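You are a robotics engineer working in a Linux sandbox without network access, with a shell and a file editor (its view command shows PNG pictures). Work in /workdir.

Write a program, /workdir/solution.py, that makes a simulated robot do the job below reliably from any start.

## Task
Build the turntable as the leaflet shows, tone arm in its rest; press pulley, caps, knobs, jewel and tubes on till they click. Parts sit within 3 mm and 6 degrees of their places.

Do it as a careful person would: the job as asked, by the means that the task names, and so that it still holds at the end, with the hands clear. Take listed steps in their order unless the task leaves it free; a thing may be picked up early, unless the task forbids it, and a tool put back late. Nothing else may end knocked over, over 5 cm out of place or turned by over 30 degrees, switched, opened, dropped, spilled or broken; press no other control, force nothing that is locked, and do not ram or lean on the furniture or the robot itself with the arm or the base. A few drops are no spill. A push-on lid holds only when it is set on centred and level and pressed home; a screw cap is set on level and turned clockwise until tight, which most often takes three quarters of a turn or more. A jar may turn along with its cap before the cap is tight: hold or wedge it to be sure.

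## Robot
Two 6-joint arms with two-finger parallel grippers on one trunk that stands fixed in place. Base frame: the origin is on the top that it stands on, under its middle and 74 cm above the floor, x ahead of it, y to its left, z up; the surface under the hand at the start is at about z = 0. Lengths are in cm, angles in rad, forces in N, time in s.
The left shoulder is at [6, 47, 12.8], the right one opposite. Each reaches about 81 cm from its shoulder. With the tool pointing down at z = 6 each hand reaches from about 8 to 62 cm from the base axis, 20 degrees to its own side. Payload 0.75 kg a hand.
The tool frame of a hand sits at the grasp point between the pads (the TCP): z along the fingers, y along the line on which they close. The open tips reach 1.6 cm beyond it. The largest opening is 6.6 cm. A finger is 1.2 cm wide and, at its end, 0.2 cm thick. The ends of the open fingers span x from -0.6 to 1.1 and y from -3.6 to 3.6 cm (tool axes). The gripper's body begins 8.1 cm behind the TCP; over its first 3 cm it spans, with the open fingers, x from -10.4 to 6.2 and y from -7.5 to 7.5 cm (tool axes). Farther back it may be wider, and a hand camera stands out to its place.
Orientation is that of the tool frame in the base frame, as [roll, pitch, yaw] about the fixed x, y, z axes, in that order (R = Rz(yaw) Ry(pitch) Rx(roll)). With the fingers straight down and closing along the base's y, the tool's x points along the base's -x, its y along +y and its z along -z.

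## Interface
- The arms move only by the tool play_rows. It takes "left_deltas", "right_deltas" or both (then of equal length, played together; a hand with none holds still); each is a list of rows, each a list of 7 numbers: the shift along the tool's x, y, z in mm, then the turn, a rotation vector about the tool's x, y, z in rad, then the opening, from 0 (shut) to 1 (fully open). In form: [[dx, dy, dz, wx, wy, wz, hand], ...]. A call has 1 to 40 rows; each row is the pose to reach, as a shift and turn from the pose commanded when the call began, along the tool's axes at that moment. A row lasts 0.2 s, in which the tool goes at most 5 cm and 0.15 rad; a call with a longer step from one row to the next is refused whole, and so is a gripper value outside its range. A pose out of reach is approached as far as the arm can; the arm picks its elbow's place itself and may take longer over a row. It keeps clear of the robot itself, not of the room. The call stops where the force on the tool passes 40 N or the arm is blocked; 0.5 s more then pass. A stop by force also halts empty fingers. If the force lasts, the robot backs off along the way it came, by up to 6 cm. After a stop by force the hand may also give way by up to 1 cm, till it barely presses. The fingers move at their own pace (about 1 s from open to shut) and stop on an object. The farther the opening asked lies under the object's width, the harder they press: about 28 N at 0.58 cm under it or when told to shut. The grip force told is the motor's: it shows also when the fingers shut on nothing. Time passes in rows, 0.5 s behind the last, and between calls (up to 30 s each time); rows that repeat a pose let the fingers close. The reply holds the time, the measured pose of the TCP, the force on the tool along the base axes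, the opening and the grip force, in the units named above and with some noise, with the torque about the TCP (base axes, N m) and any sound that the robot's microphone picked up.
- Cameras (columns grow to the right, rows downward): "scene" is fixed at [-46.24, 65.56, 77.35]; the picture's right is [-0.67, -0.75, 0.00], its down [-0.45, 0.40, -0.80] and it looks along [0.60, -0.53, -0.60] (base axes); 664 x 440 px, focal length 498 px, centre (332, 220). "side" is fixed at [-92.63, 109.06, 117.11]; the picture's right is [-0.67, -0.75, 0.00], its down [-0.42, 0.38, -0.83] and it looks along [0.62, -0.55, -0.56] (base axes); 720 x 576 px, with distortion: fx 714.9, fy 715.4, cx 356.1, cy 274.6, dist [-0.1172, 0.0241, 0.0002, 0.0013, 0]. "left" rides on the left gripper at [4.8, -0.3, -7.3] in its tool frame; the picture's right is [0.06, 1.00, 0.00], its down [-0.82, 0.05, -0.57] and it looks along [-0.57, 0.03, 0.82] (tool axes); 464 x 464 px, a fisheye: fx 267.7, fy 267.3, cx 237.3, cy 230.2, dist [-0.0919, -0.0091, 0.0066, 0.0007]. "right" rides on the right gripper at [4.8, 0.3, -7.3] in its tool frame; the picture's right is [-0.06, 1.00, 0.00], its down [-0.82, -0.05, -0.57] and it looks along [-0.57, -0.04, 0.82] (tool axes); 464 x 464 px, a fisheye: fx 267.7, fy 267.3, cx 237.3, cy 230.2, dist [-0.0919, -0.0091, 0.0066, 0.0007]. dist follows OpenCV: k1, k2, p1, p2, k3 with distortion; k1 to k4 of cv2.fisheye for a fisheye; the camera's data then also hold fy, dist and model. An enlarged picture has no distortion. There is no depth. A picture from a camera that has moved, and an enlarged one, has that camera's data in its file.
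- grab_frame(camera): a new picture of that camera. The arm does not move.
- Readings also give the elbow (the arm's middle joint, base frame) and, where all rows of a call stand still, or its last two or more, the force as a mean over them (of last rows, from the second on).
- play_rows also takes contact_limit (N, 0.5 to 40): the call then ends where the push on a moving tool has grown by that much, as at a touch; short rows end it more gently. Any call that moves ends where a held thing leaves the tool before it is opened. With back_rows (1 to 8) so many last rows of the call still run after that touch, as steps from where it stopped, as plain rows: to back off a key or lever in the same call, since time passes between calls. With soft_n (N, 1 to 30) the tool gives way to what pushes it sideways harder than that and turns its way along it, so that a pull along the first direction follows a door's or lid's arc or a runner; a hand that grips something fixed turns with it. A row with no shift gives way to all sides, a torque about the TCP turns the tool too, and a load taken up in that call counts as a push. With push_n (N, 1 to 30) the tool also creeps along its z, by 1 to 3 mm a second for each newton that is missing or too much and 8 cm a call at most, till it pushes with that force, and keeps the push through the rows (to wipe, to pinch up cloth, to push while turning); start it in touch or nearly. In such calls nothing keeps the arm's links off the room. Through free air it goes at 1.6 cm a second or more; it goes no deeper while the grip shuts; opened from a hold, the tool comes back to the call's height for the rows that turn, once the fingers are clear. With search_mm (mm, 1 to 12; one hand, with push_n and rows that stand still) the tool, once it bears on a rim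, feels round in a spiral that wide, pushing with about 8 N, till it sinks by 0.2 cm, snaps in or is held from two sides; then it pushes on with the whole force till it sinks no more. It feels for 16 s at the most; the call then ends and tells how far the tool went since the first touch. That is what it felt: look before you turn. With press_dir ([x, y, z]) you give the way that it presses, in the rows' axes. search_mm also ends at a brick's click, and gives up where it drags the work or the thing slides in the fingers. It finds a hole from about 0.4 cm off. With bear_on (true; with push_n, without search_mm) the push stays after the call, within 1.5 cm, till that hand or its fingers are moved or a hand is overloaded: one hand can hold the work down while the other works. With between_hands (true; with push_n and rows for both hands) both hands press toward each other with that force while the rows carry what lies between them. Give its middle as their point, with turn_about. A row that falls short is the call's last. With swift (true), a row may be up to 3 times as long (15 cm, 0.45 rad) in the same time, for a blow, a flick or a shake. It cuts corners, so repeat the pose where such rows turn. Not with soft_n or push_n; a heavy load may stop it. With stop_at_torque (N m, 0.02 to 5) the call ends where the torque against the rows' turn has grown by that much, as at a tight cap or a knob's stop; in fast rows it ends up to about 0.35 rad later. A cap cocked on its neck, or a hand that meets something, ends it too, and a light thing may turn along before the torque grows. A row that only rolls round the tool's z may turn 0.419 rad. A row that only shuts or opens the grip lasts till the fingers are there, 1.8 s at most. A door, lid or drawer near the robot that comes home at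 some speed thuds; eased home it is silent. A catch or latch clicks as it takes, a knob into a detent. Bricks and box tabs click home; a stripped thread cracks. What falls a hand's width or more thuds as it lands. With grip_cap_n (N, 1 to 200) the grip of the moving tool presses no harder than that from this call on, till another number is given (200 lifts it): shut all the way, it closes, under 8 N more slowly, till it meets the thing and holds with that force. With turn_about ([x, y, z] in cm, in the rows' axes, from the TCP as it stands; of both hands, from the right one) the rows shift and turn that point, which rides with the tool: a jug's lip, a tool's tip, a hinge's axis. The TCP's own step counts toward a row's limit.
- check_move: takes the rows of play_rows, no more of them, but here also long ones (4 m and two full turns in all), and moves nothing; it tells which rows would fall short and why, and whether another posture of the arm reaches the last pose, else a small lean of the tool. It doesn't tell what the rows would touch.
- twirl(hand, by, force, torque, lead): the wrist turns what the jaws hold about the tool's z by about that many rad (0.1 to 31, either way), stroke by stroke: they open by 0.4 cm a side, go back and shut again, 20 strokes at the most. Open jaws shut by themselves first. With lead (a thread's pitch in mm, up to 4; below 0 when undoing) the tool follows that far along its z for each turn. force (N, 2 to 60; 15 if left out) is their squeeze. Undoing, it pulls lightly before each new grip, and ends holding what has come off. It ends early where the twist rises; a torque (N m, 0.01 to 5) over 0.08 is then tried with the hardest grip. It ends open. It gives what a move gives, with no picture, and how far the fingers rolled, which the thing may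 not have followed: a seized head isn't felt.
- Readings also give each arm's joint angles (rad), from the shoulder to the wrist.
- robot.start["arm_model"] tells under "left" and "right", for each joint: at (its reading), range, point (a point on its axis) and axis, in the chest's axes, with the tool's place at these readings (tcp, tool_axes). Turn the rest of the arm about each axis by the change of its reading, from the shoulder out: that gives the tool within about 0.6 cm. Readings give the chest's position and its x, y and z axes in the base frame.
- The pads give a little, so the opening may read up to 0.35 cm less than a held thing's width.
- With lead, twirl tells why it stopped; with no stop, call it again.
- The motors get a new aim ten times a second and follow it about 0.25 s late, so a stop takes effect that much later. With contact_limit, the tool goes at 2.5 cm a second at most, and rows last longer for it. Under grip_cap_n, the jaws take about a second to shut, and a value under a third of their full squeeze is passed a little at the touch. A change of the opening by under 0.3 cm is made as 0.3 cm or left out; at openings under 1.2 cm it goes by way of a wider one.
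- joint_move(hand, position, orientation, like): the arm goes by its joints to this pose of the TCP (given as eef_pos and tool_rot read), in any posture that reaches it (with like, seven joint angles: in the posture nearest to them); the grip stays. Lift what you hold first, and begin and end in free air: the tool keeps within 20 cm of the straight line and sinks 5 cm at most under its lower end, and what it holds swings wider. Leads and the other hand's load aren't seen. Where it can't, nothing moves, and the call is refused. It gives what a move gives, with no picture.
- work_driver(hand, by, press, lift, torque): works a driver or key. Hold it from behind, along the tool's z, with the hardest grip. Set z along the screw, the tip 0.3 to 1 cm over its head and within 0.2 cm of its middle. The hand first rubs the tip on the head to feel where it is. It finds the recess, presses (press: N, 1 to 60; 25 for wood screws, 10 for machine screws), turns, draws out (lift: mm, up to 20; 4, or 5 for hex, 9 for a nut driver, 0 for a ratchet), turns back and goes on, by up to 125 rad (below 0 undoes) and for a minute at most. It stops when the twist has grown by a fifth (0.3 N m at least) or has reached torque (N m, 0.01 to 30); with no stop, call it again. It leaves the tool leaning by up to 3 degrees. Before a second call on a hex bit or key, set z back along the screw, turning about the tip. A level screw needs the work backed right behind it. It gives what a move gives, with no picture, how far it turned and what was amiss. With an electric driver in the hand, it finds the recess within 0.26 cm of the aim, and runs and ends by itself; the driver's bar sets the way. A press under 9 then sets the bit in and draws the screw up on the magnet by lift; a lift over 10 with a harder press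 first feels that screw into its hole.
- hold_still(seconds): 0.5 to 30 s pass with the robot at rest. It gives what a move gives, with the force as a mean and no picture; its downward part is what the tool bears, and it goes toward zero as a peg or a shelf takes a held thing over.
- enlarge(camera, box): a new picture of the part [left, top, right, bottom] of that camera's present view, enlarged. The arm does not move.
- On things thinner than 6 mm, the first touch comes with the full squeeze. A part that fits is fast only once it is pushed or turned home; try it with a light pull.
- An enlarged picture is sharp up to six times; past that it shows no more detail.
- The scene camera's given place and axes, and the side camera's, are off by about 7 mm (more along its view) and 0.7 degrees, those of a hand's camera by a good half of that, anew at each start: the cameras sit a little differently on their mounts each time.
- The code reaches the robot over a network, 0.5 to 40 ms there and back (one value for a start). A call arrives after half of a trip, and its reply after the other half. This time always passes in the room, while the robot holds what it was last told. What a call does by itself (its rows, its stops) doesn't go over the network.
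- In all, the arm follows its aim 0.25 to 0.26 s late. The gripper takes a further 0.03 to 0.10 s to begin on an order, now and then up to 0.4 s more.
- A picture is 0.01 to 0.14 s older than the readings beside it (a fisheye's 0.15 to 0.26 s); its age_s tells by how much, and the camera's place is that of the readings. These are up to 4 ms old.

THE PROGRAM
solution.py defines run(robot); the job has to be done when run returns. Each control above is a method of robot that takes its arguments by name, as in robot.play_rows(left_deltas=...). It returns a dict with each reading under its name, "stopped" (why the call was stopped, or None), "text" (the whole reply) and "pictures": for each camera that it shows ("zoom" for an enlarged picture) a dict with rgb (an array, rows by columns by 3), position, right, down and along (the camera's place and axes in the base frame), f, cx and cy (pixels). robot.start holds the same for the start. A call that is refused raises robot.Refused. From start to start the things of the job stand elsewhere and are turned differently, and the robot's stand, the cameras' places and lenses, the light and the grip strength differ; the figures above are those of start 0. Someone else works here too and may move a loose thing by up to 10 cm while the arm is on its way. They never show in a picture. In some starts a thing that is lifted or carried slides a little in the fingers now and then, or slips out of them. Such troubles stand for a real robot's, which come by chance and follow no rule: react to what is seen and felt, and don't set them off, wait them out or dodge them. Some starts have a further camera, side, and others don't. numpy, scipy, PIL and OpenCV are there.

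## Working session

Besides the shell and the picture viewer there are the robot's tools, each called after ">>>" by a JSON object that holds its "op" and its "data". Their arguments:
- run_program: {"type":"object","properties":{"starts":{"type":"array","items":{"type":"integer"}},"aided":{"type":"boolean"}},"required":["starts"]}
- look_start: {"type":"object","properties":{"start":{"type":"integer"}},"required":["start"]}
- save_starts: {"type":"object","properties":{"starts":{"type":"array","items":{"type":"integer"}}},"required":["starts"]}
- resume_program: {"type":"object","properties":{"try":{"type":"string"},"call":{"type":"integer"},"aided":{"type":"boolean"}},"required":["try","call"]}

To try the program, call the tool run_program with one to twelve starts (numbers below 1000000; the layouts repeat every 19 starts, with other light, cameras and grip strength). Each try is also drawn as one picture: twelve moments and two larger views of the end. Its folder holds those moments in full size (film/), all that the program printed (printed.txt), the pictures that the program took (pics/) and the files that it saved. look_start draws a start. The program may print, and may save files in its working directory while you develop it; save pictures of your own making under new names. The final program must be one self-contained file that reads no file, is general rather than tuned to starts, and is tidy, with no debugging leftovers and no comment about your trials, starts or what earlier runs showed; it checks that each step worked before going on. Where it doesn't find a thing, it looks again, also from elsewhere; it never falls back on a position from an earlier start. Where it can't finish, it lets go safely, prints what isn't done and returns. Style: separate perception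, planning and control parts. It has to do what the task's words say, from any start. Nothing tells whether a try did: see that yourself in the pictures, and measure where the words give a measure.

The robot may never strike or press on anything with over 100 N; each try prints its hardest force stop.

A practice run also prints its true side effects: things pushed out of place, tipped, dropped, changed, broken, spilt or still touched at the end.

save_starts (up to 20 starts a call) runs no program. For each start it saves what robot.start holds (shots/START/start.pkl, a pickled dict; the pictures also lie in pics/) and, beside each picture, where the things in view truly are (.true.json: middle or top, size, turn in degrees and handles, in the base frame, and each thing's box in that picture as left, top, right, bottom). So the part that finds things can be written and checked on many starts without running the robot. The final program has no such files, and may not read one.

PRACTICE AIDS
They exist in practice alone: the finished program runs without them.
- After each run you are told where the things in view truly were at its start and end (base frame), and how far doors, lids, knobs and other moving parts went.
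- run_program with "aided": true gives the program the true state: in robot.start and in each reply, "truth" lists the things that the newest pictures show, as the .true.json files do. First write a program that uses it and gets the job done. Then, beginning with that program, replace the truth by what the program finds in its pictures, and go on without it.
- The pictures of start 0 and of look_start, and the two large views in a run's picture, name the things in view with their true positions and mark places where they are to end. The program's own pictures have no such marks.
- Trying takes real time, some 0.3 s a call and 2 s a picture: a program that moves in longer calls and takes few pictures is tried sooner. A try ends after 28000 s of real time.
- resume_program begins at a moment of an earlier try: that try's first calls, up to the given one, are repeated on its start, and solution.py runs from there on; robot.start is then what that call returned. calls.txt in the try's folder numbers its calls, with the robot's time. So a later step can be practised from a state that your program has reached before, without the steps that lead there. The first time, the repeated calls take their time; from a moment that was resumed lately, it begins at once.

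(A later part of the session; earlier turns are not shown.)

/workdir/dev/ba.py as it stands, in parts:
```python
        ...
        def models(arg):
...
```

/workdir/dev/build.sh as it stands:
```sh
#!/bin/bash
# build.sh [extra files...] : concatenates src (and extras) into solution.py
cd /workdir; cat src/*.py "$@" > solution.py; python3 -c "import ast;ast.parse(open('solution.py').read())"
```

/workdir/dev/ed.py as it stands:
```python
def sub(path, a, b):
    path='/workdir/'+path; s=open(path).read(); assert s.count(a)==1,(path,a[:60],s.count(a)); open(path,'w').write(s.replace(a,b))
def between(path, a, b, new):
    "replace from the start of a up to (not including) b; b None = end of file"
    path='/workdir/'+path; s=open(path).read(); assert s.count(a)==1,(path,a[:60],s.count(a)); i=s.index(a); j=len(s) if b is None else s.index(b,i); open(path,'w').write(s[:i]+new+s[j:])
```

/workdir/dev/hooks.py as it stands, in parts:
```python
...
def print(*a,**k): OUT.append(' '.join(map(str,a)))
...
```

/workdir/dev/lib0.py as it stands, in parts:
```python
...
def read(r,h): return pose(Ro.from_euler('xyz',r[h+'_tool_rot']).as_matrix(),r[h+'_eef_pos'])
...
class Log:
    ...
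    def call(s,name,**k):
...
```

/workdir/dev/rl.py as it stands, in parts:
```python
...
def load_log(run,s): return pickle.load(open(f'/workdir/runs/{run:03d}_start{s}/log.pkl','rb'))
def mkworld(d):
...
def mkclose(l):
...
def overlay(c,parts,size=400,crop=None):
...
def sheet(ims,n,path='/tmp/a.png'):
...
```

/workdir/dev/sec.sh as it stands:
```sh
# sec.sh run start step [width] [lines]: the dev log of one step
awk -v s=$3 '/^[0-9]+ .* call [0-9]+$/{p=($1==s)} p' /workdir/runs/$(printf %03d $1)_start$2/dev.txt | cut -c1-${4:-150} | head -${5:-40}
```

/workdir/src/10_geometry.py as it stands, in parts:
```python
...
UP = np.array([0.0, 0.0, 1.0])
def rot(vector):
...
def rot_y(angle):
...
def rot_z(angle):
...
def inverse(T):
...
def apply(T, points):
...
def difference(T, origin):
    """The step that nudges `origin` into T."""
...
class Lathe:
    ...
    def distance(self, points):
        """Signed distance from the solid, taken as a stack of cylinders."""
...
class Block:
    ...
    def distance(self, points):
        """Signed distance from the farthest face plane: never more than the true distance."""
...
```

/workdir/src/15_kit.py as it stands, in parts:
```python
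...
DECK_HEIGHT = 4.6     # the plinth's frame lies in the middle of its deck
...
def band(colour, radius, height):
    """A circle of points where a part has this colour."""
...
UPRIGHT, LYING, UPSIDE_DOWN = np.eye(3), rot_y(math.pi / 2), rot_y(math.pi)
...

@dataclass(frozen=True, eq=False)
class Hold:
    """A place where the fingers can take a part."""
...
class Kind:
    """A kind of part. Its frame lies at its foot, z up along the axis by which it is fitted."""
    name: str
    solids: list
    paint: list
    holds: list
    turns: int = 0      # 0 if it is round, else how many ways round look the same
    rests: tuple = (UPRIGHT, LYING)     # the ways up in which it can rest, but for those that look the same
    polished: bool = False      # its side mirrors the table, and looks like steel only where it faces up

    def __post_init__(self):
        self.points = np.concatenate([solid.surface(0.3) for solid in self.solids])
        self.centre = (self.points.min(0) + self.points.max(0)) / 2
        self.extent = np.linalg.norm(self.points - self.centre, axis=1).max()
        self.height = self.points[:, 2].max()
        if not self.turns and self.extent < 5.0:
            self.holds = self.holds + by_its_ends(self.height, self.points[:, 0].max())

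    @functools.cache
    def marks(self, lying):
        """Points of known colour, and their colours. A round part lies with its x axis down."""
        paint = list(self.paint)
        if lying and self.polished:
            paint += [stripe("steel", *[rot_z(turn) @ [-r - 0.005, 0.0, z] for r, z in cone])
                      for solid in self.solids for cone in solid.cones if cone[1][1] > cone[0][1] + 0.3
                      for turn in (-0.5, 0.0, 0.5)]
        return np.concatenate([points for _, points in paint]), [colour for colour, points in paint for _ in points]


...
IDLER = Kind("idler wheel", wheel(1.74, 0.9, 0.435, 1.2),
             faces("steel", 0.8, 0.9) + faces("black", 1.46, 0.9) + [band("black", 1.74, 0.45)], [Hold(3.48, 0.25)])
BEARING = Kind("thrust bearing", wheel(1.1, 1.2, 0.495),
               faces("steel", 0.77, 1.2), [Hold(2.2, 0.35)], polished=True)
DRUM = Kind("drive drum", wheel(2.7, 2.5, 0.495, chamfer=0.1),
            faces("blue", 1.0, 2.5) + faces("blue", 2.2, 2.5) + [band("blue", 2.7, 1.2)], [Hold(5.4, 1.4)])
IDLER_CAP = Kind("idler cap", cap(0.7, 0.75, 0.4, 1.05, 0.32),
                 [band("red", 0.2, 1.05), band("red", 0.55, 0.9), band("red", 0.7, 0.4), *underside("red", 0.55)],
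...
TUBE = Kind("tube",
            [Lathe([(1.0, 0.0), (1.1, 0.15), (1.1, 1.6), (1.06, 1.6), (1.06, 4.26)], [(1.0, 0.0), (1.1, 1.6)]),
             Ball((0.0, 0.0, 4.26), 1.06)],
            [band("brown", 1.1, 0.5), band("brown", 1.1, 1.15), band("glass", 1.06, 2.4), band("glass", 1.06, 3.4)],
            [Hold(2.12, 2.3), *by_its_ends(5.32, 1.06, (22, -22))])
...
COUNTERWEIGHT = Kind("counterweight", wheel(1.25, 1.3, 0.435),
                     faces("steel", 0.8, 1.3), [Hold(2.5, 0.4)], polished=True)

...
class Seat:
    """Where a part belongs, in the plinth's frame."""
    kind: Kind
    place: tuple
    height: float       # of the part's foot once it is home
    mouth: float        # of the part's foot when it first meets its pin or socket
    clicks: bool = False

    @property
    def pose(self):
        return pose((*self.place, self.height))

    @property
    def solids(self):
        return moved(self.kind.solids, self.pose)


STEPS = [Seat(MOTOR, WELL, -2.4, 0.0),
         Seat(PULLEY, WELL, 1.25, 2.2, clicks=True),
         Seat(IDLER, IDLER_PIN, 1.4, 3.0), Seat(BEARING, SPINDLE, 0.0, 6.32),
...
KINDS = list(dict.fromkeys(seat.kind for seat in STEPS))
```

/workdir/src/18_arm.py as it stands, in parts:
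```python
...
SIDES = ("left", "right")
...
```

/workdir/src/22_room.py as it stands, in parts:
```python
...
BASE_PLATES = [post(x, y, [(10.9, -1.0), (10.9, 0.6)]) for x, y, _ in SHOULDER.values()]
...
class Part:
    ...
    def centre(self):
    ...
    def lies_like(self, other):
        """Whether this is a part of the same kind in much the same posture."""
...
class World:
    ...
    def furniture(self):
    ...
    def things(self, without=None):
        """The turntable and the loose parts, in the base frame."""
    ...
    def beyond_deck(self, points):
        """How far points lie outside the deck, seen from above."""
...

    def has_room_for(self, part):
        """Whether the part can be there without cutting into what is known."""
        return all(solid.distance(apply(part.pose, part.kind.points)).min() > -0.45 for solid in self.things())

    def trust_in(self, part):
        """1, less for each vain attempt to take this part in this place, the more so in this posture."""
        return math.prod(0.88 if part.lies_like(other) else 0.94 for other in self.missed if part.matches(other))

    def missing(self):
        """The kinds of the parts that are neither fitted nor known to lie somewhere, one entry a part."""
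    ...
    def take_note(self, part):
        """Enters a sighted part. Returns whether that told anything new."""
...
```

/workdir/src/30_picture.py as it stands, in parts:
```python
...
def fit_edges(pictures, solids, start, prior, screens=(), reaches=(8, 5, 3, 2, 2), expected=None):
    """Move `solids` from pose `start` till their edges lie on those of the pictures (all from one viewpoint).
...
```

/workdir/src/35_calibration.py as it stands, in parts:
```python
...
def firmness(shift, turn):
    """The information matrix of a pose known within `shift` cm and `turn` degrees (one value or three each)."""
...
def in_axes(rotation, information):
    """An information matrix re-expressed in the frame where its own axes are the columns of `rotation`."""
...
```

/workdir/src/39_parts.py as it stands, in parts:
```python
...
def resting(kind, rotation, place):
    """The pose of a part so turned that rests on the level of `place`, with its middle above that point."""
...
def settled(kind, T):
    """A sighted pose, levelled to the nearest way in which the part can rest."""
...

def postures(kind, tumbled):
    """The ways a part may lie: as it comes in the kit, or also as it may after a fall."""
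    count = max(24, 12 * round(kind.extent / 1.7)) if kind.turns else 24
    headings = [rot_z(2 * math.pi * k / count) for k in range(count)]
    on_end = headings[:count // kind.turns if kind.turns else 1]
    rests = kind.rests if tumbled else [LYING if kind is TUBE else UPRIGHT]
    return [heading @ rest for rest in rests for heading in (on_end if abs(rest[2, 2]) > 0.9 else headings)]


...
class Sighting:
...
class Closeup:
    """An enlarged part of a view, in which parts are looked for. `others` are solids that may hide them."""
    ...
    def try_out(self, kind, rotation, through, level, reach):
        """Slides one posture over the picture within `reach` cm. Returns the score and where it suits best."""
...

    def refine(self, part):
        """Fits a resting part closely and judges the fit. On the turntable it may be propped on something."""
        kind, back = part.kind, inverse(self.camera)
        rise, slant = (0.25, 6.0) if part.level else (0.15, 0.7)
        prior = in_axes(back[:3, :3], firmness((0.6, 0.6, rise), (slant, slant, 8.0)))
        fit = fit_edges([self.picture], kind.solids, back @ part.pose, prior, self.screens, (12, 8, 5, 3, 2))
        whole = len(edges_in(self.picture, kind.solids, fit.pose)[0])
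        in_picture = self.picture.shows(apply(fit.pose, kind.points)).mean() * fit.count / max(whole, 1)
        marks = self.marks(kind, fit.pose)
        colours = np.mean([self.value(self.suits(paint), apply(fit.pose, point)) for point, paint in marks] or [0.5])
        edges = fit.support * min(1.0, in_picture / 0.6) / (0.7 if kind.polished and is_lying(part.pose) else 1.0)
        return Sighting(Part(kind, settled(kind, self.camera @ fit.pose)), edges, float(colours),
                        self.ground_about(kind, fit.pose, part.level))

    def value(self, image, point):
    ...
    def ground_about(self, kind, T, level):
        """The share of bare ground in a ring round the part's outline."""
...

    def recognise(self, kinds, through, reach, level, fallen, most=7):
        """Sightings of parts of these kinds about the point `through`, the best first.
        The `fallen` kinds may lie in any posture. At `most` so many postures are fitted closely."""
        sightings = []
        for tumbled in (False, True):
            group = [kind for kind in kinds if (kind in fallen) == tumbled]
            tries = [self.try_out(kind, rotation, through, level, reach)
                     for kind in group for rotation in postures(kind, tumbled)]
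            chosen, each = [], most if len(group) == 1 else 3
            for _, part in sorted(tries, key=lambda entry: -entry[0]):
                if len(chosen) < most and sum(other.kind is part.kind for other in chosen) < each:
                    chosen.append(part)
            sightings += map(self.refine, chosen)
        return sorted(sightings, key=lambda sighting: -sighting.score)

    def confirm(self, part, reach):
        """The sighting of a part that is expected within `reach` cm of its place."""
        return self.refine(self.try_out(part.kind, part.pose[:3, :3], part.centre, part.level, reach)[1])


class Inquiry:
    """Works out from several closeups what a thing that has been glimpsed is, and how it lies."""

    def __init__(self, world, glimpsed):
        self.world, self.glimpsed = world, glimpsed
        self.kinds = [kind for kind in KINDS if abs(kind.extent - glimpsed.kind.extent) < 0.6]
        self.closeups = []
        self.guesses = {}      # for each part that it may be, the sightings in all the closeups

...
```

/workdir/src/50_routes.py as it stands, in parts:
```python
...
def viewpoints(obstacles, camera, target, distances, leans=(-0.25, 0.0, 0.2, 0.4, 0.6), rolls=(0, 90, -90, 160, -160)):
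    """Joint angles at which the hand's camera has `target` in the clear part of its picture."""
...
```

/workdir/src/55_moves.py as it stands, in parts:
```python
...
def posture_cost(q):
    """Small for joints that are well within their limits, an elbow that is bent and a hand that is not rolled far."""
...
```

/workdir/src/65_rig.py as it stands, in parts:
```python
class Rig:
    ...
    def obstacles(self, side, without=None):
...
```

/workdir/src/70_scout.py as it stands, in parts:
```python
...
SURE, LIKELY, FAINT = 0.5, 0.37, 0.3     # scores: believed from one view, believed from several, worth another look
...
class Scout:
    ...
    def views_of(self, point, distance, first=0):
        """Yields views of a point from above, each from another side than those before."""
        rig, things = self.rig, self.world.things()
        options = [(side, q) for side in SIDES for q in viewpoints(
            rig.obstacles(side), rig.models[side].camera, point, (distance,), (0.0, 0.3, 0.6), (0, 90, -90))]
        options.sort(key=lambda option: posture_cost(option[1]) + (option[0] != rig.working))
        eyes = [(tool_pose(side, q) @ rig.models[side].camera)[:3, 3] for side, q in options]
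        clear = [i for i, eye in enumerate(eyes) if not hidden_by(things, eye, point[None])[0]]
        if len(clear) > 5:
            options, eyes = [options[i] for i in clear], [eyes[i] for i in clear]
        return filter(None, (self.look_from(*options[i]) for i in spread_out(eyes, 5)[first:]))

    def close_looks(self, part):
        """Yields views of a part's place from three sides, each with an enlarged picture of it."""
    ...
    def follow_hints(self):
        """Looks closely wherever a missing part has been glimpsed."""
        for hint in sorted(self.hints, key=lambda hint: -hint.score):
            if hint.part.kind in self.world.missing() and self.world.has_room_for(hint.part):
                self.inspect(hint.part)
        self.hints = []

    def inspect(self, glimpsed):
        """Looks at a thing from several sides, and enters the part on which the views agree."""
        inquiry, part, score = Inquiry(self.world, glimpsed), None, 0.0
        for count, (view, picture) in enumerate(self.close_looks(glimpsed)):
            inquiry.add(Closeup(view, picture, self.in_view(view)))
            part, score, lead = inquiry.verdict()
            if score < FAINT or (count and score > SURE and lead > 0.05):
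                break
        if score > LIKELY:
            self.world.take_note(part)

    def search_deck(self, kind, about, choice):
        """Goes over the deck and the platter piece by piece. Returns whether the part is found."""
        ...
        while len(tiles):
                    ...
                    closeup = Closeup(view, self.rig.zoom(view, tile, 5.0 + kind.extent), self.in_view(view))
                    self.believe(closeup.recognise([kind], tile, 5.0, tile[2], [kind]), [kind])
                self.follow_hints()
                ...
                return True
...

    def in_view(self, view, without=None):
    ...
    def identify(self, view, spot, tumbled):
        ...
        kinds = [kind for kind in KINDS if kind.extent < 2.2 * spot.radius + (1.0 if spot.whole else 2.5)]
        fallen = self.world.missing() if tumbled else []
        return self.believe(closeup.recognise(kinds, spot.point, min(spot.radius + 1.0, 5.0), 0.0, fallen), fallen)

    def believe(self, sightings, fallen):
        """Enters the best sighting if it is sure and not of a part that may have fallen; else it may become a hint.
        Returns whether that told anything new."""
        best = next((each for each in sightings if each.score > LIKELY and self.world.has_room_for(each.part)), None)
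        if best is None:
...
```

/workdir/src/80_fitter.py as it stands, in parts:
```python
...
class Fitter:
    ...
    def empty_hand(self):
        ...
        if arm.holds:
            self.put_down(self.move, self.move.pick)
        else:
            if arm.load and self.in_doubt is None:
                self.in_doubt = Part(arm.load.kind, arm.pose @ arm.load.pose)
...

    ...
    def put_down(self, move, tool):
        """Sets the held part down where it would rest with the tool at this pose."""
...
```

View /tmp/a.png

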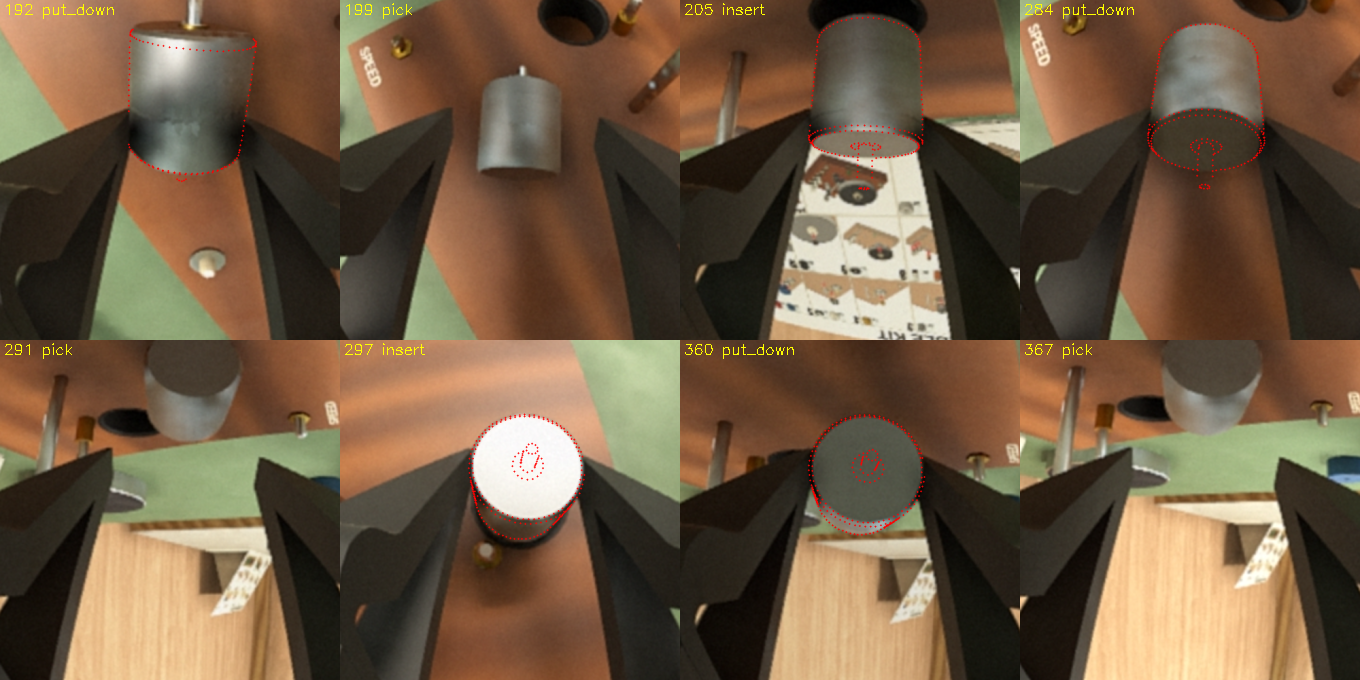

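```bash
cd /workdir && python3 - <<'E'
exec(open('dev/ed.py').read())
sub('src/15_kit.py','''    @functools.cache
    def marks(self, lying):''','''    @property
    def leanings(self):
        """Some of the ways up in which it can be propped on something."""
        slants = (0.16, 0.4) if self.extent > 5.0 else (0.4,)
        if self.turns:
            return [rot(sign * slant * axis) @ rest
                    for rest in self.rests for axis in np.eye(3)[:2] for sign in (1, -1) for slant in slants]
        return [rot_y(slant) for slant in (*slants, 0.78, 1.17, 1.97, 2.36, 2.74)]

    @functools.cache
    def marks(self, lying):''')
between('src/39_parts.py','def postures(','@dataclass\nclass Sighting','''def is_propped(kind, T):
    """Whether a pose is clearly none in which the part can rest by itself."""
    return np.linalg.norm(difference(settled(kind, T), T)[3:5]) > min(0.14, 0.5 / kind.extent)


def postures(kind, ways_up):
    """The turns that a part may have with these ways up."""
    count = max(24, 12 * round(kind.extent / 1.7)) if kind.turns else 24
    headings = [rot_z(2 * math.pi * k / count) for k in range(count)]
    on_end = headings[:count // kind.turns if kind.turns else 1]
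    return [(kind, heading @ up) for up in ways_up for heading in (on_end if abs(up[2, 2]) > 0.999 else headings)]


def as_packed(kinds):
    """The postures in which parts come in the kit."""
    return [posture for kind in kinds for posture in postures(kind, [LYING if kind is TUBE else UPRIGHT])]


def as_fallen(kinds):
    return [posture for kind in kinds for posture in postures(kind, kind.rests)]


''')
between('src/39_parts.py','    def refine(self','        whole = len(','''    def refine(self, part):
        """Fits a part closely and judges the fit."""
        kind, back, propped = part.kind, inverse(self.camera), is_propped(part.kind, part.pose)
        rise, slant = (1.0, 15.0) if propped else (0.25, 6.0) if part.level else (0.15, 0.7)
        prior = in_axes(back[:3, :3], firmness((0.6, 0.6, rise), (slant, slant, 8.0)))
        fit = fit_edges([self.picture], kind.solids, back @ part.pose, prior, self.screens, (14,) * propped + (12, 8, 5, 3, 2))
''')
sub('src/39_parts.py','''        return Sighting(Part(kind, settled(kind, self.camera @ fit.pose)), edges, float(colours),
                        self.ground_about(kind, fit.pose, part.level))
''','''        found = self.camera @ fit.pose
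        found = Part(kind, found if propped and is_propped(kind, found) else settled(kind, found))
        return Sighting(found, edges, float(colours), self.ground_about(kind, fit.pose, part.level))
''')
between('src/39_parts.py','    def recognise(self','    def confirm(self','''    def recognise(self, options, through, reach, level, most=7):
        """Sightings of parts in any of these postures about the point `through`. At `most` so many are fitted closely."""
        tries = [self.try_out(kind, rotation, through, level, reach) for kind, rotation in options]
        chosen, each = [], most if len({kind for kind, _ in options}) == 1 else 3
        for _, part in sorted(tries, key=lambda entry: -entry[0]):
            if len(chosen) < most and sum(other.kind is part.kind for other in chosen) < each:
                chosen.append(part)
        return [self.refine(part) for part in chosen]

''')
between('src/39_parts.py','class Inquiry','@dataclass\nclass Spot','''def best_first(sightings):
    return sorted(sightings, key=lambda sighting: -sighting.score)


class Inquiry:
    """Works out from several closeups what a thing that has been glimpsed is, and how it lies."""

    def __init__(self, world, glimpsed):
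        self.world, self.glimpsed = world, glimpsed
        self.closeups = []
        self.guesses = {}      # for each part that it may be, the sightings in all the closeups

    def add(self, closeup):
        for part, sightings in self.guesses.items():
            sightings.append(closeup.confirm(part, 0.6))
        self.closeups.append(closeup)
        kind = self.glimpsed.kind
        self.guess(closeup, as_fallen([kind]))
        self.guess(closeup, as_packed(other for other in KINDS if 0.0 < abs(other.extent - kind.extent) < 0.6))

    def allow_for_props(self):
        """Also considers that the part may lean on something."""
        if self.world.room_about(self.glimpsed) < 2.0:
            for closeup in self.closeups:
                self.guess(closeup, postures(self.glimpsed.kind, self.glimpsed.kind.leanings))

    def guess(self, closeup, options):
        fresh, glimpsed = [], self.glimpsed
        reach = 1.2 + 0.3 * glimpsed.kind.extent
        for sighting in best_first(closeup.recognise(options, glimpsed.centre, reach, glimpsed.level, 50)):
            part = sighting.part
            if len(fresh) < 6 and not any(map(part.lies_like, fresh)) and self.world.has_room_for(part):
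                fresh.append(part)
                self.guesses[part] = [sighting if each is closeup else each.confirm(part, 0.6) for each in self.closeups]

    def verdict(self):
        """The likeliest part, its mean score, and its lead over any other kind or posture."""
        scores = {part: np.mean([sighting.score for sighting in sightings]) * self.world.trust_in(part)
                  for part, sightings in self.guesses.items()}
        if not scores:
            return None, 0.0, 0.0
        best = max(scores, key=scores.get)
        rival = max((score for part, score in scores.items() if not part.lies_like(best)), default=0.0)
        return Part(best.kind, best.pose, confirmed=True), scores[best], scores[best] - rival


''')
between('src/22_room.py','    def has_room_for','    def trust_in','''    def room_about(self, part):
        """The gap between a part and the known things, but for what it stands on."""
        points = apply(part.pose, part.kind.points)
        solids = (self.things() + self.furniture() + BASE_PLATES)[part.level >= DECK_HEIGHT:]
        return min(solid.distance(points).min() for solid in solids)

    def has_room_for(self, part):
        """Whether the part can be there without cutting into what is known, or hanging in the air."""
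        points = apply(part.pose, part.kind.points)
        return (all(solid.distance(points).min() > -0.6 for solid in self.things())
                and all(solid.distance(part.centre[None])[0] > 0.0 for solid in self.furniture())
                and (part.level < 4.0 or self.beyond_deck(part.centre) < 0.3))

''')
between('src/70_scout.py','        rig, things = self.rig, self.world.things()','        options.sort(key=lambda option: posture_cost(option[1]) + (option[0] != rig.working))','''        rig, things, options = self.rig, self.world.things(), []
        for further in (0.0, 7.0, 14.0, 21.0):
            if len(options) < 4:
                options += [(side, q) for side in SIDES for q in viewpoints(
                    rig.obstacles(side), rig.models[side].camera, point, (distance + further,), (0.0, 0.3, 0.6), (0, 90, -90))]
''')
sub('src/70_scout.py','sorted(self.hints, key=lambda hint: -hint.score)','best_first(self.hints)')
between('src/70_scout.py','        inquiry, part, score = Inquiry','    def search_deck','''        inquiry, score = Inquiry(self.world, glimpsed), 0.0
        for count, (view, picture) in enumerate(self.close_looks(glimpsed)):
            inquiry.add(Closeup(view, picture, self.in_view(view)))
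            _, score, lead = inquiry.verdict()
            if (score > SURE and lead > 0.05) if count else score < FAINT:
                break
        if len(inquiry.closeups) > 1 and score < SURE:
            inquiry.allow_for_props()
        part, score, _ = inquiry.verdict()
        if score > LIKELY:
            self.world.take_note(part)

''')
sub('src/70_scout.py','closeup.recognise([kind], tile, 5.0, tile[2], [kind])','closeup.recognise(as_fallen([kind]), tile, 5.0, tile[2])')
between('src/70_scout.py','''        fallen = self.world.missing() if tumbled else []''','    def believe','''        fallen = [kind for kind in kinds if tumbled and kind in self.world.missing()]
        groups = as_fallen(fallen), as_packed(kind for kind in kinds if kind not in fallen)
        reach = min(spot.radius + 1.0, 5.0)
        return self.believe([each for group in groups for each in closeup.recognise(group, spot.point, reach, 0.0)], fallen)

''')
sub('src/70_scout.py','next((each for each in sightings if','next((each for each in best_first(sightings) if')
sub('src/80_fitter.py','''            self.put_down(self.move, self.move.pick)
''','''            self.put_down(self.move, self.move.pick)
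            self.in_doubt = self.world.loose.pop()
''')
E
dev/build.sh dev/hooks.py; grep -n "def difference" -A8 src/10_geometry.py
cat > dev/inq.py <<'E'
# inq.py run:start:call[:kind] ... : repeats the inspection whose first zoom has that number; overlays -> /tmp/a.png
import sys; A=sys.argv[1:]; sys.argv=sys.argv[:1]
exec(open('/workdir/dev/rl.py').read()); import re; cv2.setNumThreads(1)
ims=[]; Ls={}
def told(p): return f'{p.kind.name} t{np.degrees(np.arccos(p.pose[2,2].clip(-1,1))):.0f} h{np.degrees(np.arctan2(p.pose[1,2],p.pose[0,2])):.0f} {p.centre.round(1).tolist()}'
for a in A:
    r,s,n,*k=a.split(':'); r,s,n=int(r),int(s),int(n)
    if (r,s) not in Ls: Ls={(r,s):load_log(r,s)}
    Z=[l for l in Ls[r,s] if l['what']=='zoom' and n<=l['n']<n+14]; Z=[l for l in Z if np.allclose(l['point'],Z[0]['point'])]
    kind=min(KINDS,key=lambda k:abs(k.extent+2-Z[0]['radius'])); p=Z[0]['point']; level=0.0 if p[2]<4.6 else DECK_HEIGHT if p[2]<8.8 else 8.8
    R=min(kind.rests,key=lambda R:abs(apply(resting(kind,R,UP*level),kind.centre)[2]-p[2])); g=Part(kind,resting(kind,R,np.array([p[0],p[1],level])))
    I=Inquiry(mkworld(Z[0]['world']),g); t=time.time()
    for l in Z: I.add(mkclose(l)[0])
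    v=I.verdict(); t1=time.time(); I.allow_for_props(); w=I.verdict()
    print(a,*[f'{told(x[0])} {x[1]:.2f} +{x[2]:.2f} |' if x[0] else '-' for x in(v,w)],w[0] and f'room {I.world.room_about(w[0]):.1f} level {w[0].level:.1f}',f'{t1-t:.0f}s {time.time()-t1:.0f}s',flush=True)
    if w[0]:
        S=[S for q,S in I.guesses.items() if q.pose is w[0].pose][0]; print('     ',*[f'{told(x.part)[len(x.part.kind.name):]} e{x.edges:.2f} c{x.colours:.2f} g{x.ground:.2f}' for x in S])
        ims+=([overlay(c,[x.part],230,x.part.kind.extent*1.3) for c,x in zip(I.closeups,S)]+[np.zeros((230,230,3),np.uint8)]*2)[:3]
if ims: sheet(ims,6,os.environ.get('OUT','/tmp/a.png'))
E
python3 dev/inq.py 37:44:118 37:44:154 37:44:176 36:13:181 36:6:614 36:6:673 37:41:672 37:41:649 36:6:635
```

```text
51:def difference(T, origin):
52-    """The step that nudges `origin` into T."""
53-    return np.concatenate([T[:3, 3] - origin[:3, 3], rotvec(T[:3, :3] @ origin[:3, :3].T)])
54-
55-
56-def unit(vector):
57-    return vector / (np.linalg.norm(vector, axis=-1, keepdims=True) + 1e-12)
58-
59-Traceback (most recent call last):
  File "/workdir/dev/inq.py", line 12, in <module>
    I=Inquiry(mkworld(Z[0]['world']),g); t=time.time()
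                                           ^^^^
NameError: name 'time' is not defined. Did you forget to import 'time'?
```

View /tmp/a.png

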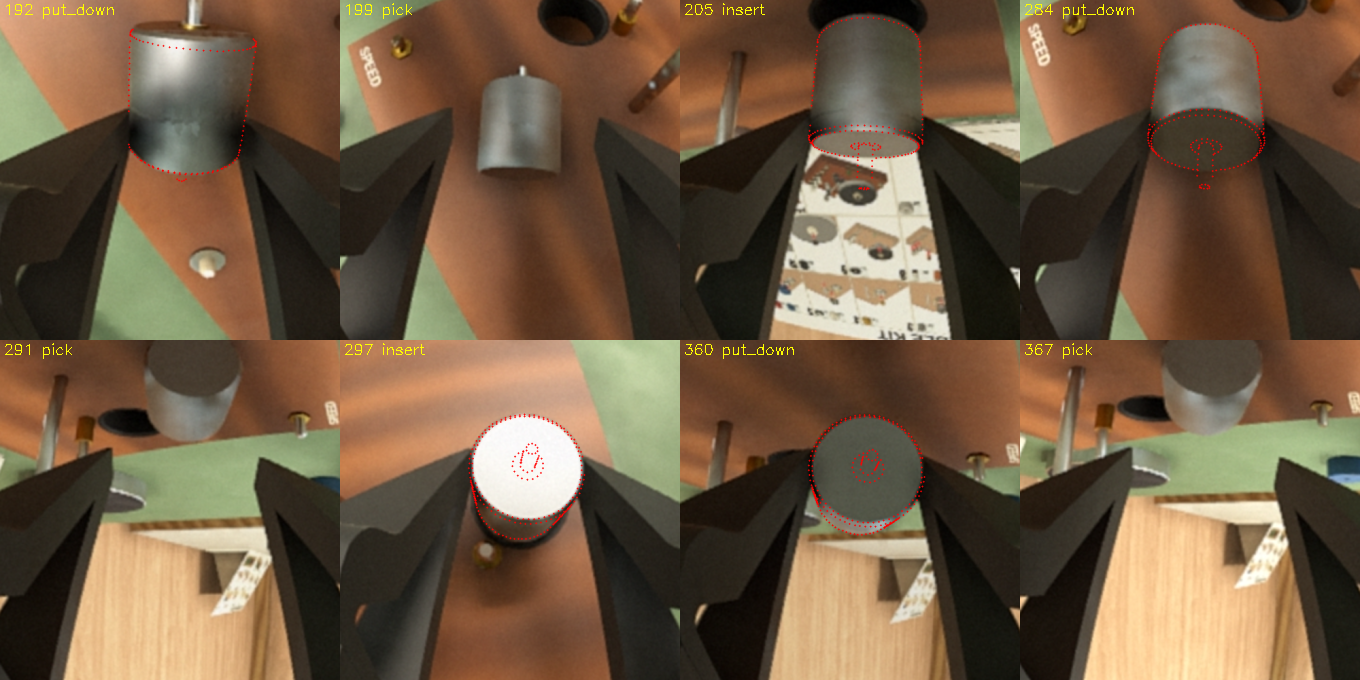

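```bash
cd /workdir && sed -i 's/import re; cv2/import time; cv2/' dev/inq.py && python3 dev/inq.py 37:44:118 37:44:154 37:44:176 36:13:181 36:6:614 36:6:673 37:41:672 37:41:649 36:6:635
```

```text
Traceback (most recent call last):
  File "/workdir/dev/inq.py", line 13, in <module>
    for l in Z: I.add(mkclose(l)[0])
                ~~~~~^^^^^^^^^^^^^^^
  File "/workdir/src/39_parts.py", line 173, in add
    self.guess(closeup, as_fallen([kind]))
    ~~~~~~~~~~^^^^^^^^^^^^^^^^^^^^^^^^^^^^
  File "/workdir/src/39_parts.py", line 185, in guess
    for sighting in best_first(closeup.recognise(options, glimpsed.centre, reach, glimpsed.level, 50)):
                               ~~~~~~~~~~~~~~~~~^^^^^^^^^^^^^^^^^^^^^^^^^^^^^^^^^^^^^^^^^^^^^^^^^^^^^
  File "/workdir/src/39_parts.py", line 149, in recognise
    return [self.refine(part) for part in chosen]
            ~~~~~~~~~~~^^^^^^
  File "/workdir/src/39_parts.py", line 115, in refine
    fit = fit_edges([self.picture], kind.solids, back @ part.pose, prior, self.screens, (14,) * propped + (12, 8, 5, 3, 2))
                                                                                        ~~~~~~^~~~~~~~~
TypeError: can't multiply sequence by non-int of type 'numpy.bool'
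```

```bash
cd /workdir && python3 - <<'E'
exec(open('dev/ed.py').read())
sub('src/39_parts.py','return np.linalg.norm(difference(settled(kind, T), T)[3:5]) > min(0.14, 0.5 / kind.extent)','return bool(np.linalg.norm(difference(settled(kind, T), T)[3:5]) > min(0.14, 0.5 / kind.extent))')
E
python3 dev/inq.py 37:44:118 37:44:154 37:44:176 36:13:181 36:6:614 36:6:673 37:41:672 37:41:649 36:6:635
```

```text
37:44:118 motor t90 h85 [41.6, 5.3, 1.6] 0.35 +0.02 | motor t40 h173 [41.8, 4.6, 2.9] 0.66 +0.10 | room 1.1 level 0.0 5s 6s
       t40 h173 [41.8, 4.6, 2.9] e0.60 c0.77 g0.75  t40 h173 [41.7, 4.6, 2.9] e0.47 c0.86 g0.95  t41 h173 [41.8, 4.8, 2.9] e0.61 c0.81 g0.59
37:44:154 motor t90 h90 [41.1, 5.4, 1.6] 0.39 +0.04 | motor t40 h173 [41.8, 4.7, 2.9] 0.70 +0.15 | room 1.1 level 0.0 5s 6s
       t40 h173 [41.8, 4.7, 2.9] e0.60 c0.90 g0.75  t40 h173 [41.8, 4.7, 2.9] e0.60 c0.81 g0.76  t40 h173 [41.8, 4.6, 3.0] e0.62 c0.82 g0.75
37:44:176 motor t90 h-4 [42.6, 5.0, 1.7] 0.52 +0.00 | motor t90 h-4 [42.6, 5.0, 1.7] 0.52 +0.00 | room 1.4 level 0.0 3s 4s
       t90 h-4 [42.6, 5.0, 1.7] e0.40 c0.86 g0.69  t90 h-3 [42.5, 5.0, 1.6] e0.30 c0.83 g0.72
36:13:181 idler wheel t0 h19 [24.3, 20.6, 5.0] 0.30 +0.06 | idler wheel t155 h-165 [24.3, 20.3, 5.8] 0.65 +0.03 | room 0.3 level 4.6 5s 7s
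       t155 h-165 [24.3, 20.3, 5.8] e0.70 c0.71 g0.86  t155 h-166 [24.3, 20.3, 5.8] e0.63 c0.47 g0.67  t155 h-164 [24.5, 20.4, 5.7] e0.57 c0.61 g0.82
36:6:614 tube t90 h-179 [31.8, -17.2, 1.1] 0.31 +0.03 | tube t125 h72 [29.9, -18.2, 1.9] 0.57 +0.13 | room 0.0 level 0.0 4s 5s
       t124 h72 [29.8, -18.2, 2.0] e0.64 c0.62 g0.50  t125 h71 [30.0, -18.3, 2.0] e0.57 c0.46 g0.90  t125 h72 [29.9, -18.2, 1.9] e0.62 c0.31 g0.63
36:6:673 tube t90 h74 [30.1, -17.4, 1.1] 0.32 +0.01 | tube t125 h72 [29.9, -18.1, 1.9] 0.58 +0.11 | room 0.0 level 0.0 4s 5s
       t124 h72 [29.8, -18.2, 2.0] e0.65 c0.61 g0.46  t124 h71 [29.9, -18.2, 2.0] e0.64 c0.45 g0.88  t125 h72 [29.9, -18.1, 1.9] e0.63 c0.39 g0.58Traceback (most recent call last):
  File "/workdir/dev/inq.py", line 15, in <module>
    print(a,*[f'{told(x[0])} {x[1]:.2f} +{x[2]:.2f} |' if x[0] else '-' for x in(v,w)],w[0] and f'room {I.world.room_about(w[0]):.1f} level {w[0].level:.1f}',f'{t1-t:.0f}s {time.time()-t1:.0f}s',flush=True)
                                                                                                        ~~~~~~~~~~~~~~~~~~^^^^^^
  File "/workdir/src/22_room.py", line 117, in room_about
    solids = (self.things() + self.furniture() + BASE_PLATES)[part.level >= DECK_HEIGHT:]
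             ~~~~~~~~~~~~~~~~~~~~~~~~~~~~~~~~~~~~~~~~~~~~~~~~^^^^^^^^^^^^^^^^^^^^^^^^^^^^
TypeError: slice indices must be integers or None or have an __index__ method
```

```bash
cd /workdir && python3 - <<'E'
exec(open('dev/ed.py').read())
between('src/22_room.py','    def room_about','    def has_room_for','')
between('src/39_parts.py','        if self.world.room_about','    def guess','''        for closeup in self.closeups:
            self.guess(closeup, postures(self.glimpsed.kind, self.glimpsed.kind.leanings))

''')
sub('src/39_parts.py','"""Also considers that the part may lean on something."""','"""Also considers that the part may lean on something, or balance on its edge."""')
sub('src/15_kit.py','''        return [rot_y(slant) for slant in (*slants, 0.78, 1.17, 1.97, 2.36, 2.74)]''','''        slants += (0.78, 1.17) if self.reversible else (0.78, 1.17, 1.97, 2.36, 2.74)
        return [rot_y(slant) for slant in slants]''')
sub('src/15_kit.py','''    polished: bool = False ''','''    reversible: bool = False    # it is the same either way up
    polished: bool = False ''')
sub('src/15_kit.py','''[band("black", 1.74, 0.45)], [Hold(3.48, 0.25)])''','''[band("black", 1.74, 0.45)],
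             [Hold(3.48, 0.25)], reversible=True)''')
sub('src/15_kit.py','[Hold(2.2, 0.35)], polished','[Hold(2.2, 0.35)], reversible=True, polished')
sub('src/15_kit.py','[Hold(2.5, 0.4)], polished','[Hold(2.5, 0.4)], reversible=True, polished')
sub('src/15_kit.py','''[band("blue", 2.7, 1.2)], [Hold(5.4, 1.4)])''','''[band("blue", 2.7, 1.2)],
            [Hold(5.4, 1.4)], reversible=True)''')
sub('dev/inq.py','room {I.world.room_about(w[0]):.1f} ','')
E
dev/build.sh dev/hooks.py; python3 dev/inq.py 37:44:176 36:13:181 37:41:672 37:41:649 36:6:635 36:13:704 36:2:800; dev/sec.sh 36 2 14 120 12;  dev/sec.sh 36 13 14 120 12; dev/sec.sh 36 2 4 120 12
```

```text
37:44:176 motor t90 h-4 [42.6, 5.0, 1.7] 0.52 +0.00 | motor t90 h-4 [42.6, 5.0, 1.7] 0.52 +0.00 | level 0.0 3s 4s
       t90 h-4 [42.6, 5.0, 1.7] e0.40 c0.86 g0.69  t90 h-3 [42.5, 5.0, 1.6] e0.30 c0.83 g0.72
36:13:181 idler wheel t0 h19 [24.3, 20.6, 5.0] 0.30 +0.06 | idler wheel t26 h15 [24.3, 20.3, 5.8] 0.62 +0.33 | level 4.6 5s 6s
       t26 h15 [24.3, 20.3, 5.8] e0.58 c0.70 g0.85  t25 h14 [24.3, 20.3, 5.8] e0.64 c0.49 g0.67  t25 h15 [24.4, 20.4, 5.7] e0.53 c0.63 g0.82
37:41:672 arm pillar t90 h-37 [48.7, -7.2, 1.3] 0.38 +0.07 | arm pillar t109 h-46 [49.2, -7.4, 1.8] 0.47 +0.07 | level 0.6 4s 5s
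       t108 h-51 [49.4, -7.2, 2.0] e0.18 c0.31 g0.93  t109 h-46 [49.2, -7.4, 1.8] e0.41 c0.86 g0.88  t110 h-45 [48.9, -7.3, 1.6] e0.31 c0.87 g0.91
37:41:649 arm pillar t90 h-153 [38.5, 24.5, 10.1] 0.28 +0.00 | arm pillar t169 h-48 [38.0, 25.7, 11.1] 0.30 +0.03 | level 8.2 3s 4s
       t169 h-48 [38.0, 25.7, 11.1] e0.34 c0.50 g0.28  t163 h-33 [39.5, 25.9, 11.0] e0.15 c0.50 g0.27
36:6:635 tube t90 h91 [18.0, -12.8, 5.6] 0.35 +0.03 | tube t90 h91 [18.0, -12.8, 5.6] 0.35 +0.01 | level 4.6 4s 6s
       t90 h91 [18.0, -12.8, 5.6] e0.39 c0.49 g0.76  t90 h91 [18.0, -12.3, 5.7] e0.24 c0.11 g0.84  t90 h91 [17.8, -12.9, 5.7] e0.21 c0.41 g0.57
36:13:704 lamp jewel t90 h-152 [25.1, -1.2, 5.4] 0.24 +0.07 | lamp jewel t90 h-152 [25.1, -1.2, 5.4] 0.24 +0.07 | level 4.6 3s 2s
       t90 h-152 [25.1, -1.2, 5.4] e0.63 c0.24 g0.70  t90 h-152 [25.0, -0.3, 5.4] e0.00 c0.50 g0.85
36:2:800 tube t0 h63 [25.9, 0.4, 7.3] 0.46 +0.15 | tube t0 h63 [25.9, 0.4, 7.3] 0.46 +0.11 | level 4.6 4s 5s
       t0 h139 [25.8, 0.1, 7.3] e0.49 c0.26 g0.91  t0 h63 [25.9, 0.4, 7.3] e0.56 c0.28 g0.66  t0 h-45 [25.4, 0.7, 7.2] e0.37 c0.63 g0.50
14 platter call 881
 move  left 0 0 up seat [44.61, 30.26, 1.88] cost 1.0 cpu 2
 hover 0.75 [44.97, 30.06, 1.89]
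  DROP row 12 of 21 [36.0, 6.0, 19.0]
platter: the left hand does not hold the part; trying again
  hint drive drum t0 [40.4, 28.8, 1.2] TRUE0 e0.47 c0.92 g0.99=0.66 call 894
  verdict 1 drive drum t0 [40.4, 28.8, 1.2] TRUE0 0.71 0.43 call 897
  verdict 2 drive drum t0 [40.5, 28.7, 1.3] TRUE0 0.73 0.49 call 900
 search search_deck ['platter'] -> ['platter'] calls 16
 search search_deck ['platter'] -> ['platter'] calls 18
 search search_deck ['platter'] -> ['platter'] calls 17
 search find_again ['drive drum', 'platter'] -> ['platter'] calls 149
14 platter call 1347
 move  left 0 0 up seat [38.76, 36.0, 1.92] cost 1.01 cpu 0
 hover 0.79 [38.99, 36.57, 1.91]
  DROP row 18 of 25 [22.0, -2.0, 18.0]
platter: the left hand does not hold the part; trying again
 search search_deck ['idler wheel', 'lamp jewel', 'platter'] -> ['idler wheel', 'lamp jewel', 'platter'] calls 16
  hint tube t90 [1.8, 19.4, 1.1]  e0.43 c0.58 g0.55=0.49 call 1378
  hint idler wheel t90 [36.6, 8.9, 1.7]  e0.43 c0.55 g0.67=0.51 call 1382
  verdict 1 idler wheel t90 [36.3, 6.9, 1.7]  0.36 0.13 call 1385
  verdict 2 idler wheel t90 [36.3, 6.9, 1.7]  0.18 0.05 call 1389
  hint idler wheel t90 [36.2, 7.3, 1.7]  e0.45 c0.72 g0.41=0.51 call 1405
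  verdict 1 idler wheel t90 [36.3, 7.1, 1.7]  0.33 0.07 call 1408
4 drive drum call 231
 move  left 0 0 up seat [30.18, 49.85, 1.09] cost 1.0 cpu 0
 hover 0.66 [30.5, 49.7, 1.05]
  DROP row 12 of 27 [41.0, 29.0, 20.0]
   ! 237 insert  thud
drive drum: the left hand does not hold the part; trying again
 search search_deck ['drive drum'] -> ['drive drum'] calls 20
 search search_deck ['drive drum'] -> ['drive drum'] calls 24
 search search_deck ['drive drum'] -> ['drive drum'] calls 24
 search find_again ['drive drum'] -> ['drive drum'] calls 143
 search search_deck ['drive drum'] -> ['drive drum'] calls 16
 search search_deck ['drive drum'] -> ['drive drum'] calls 18
```

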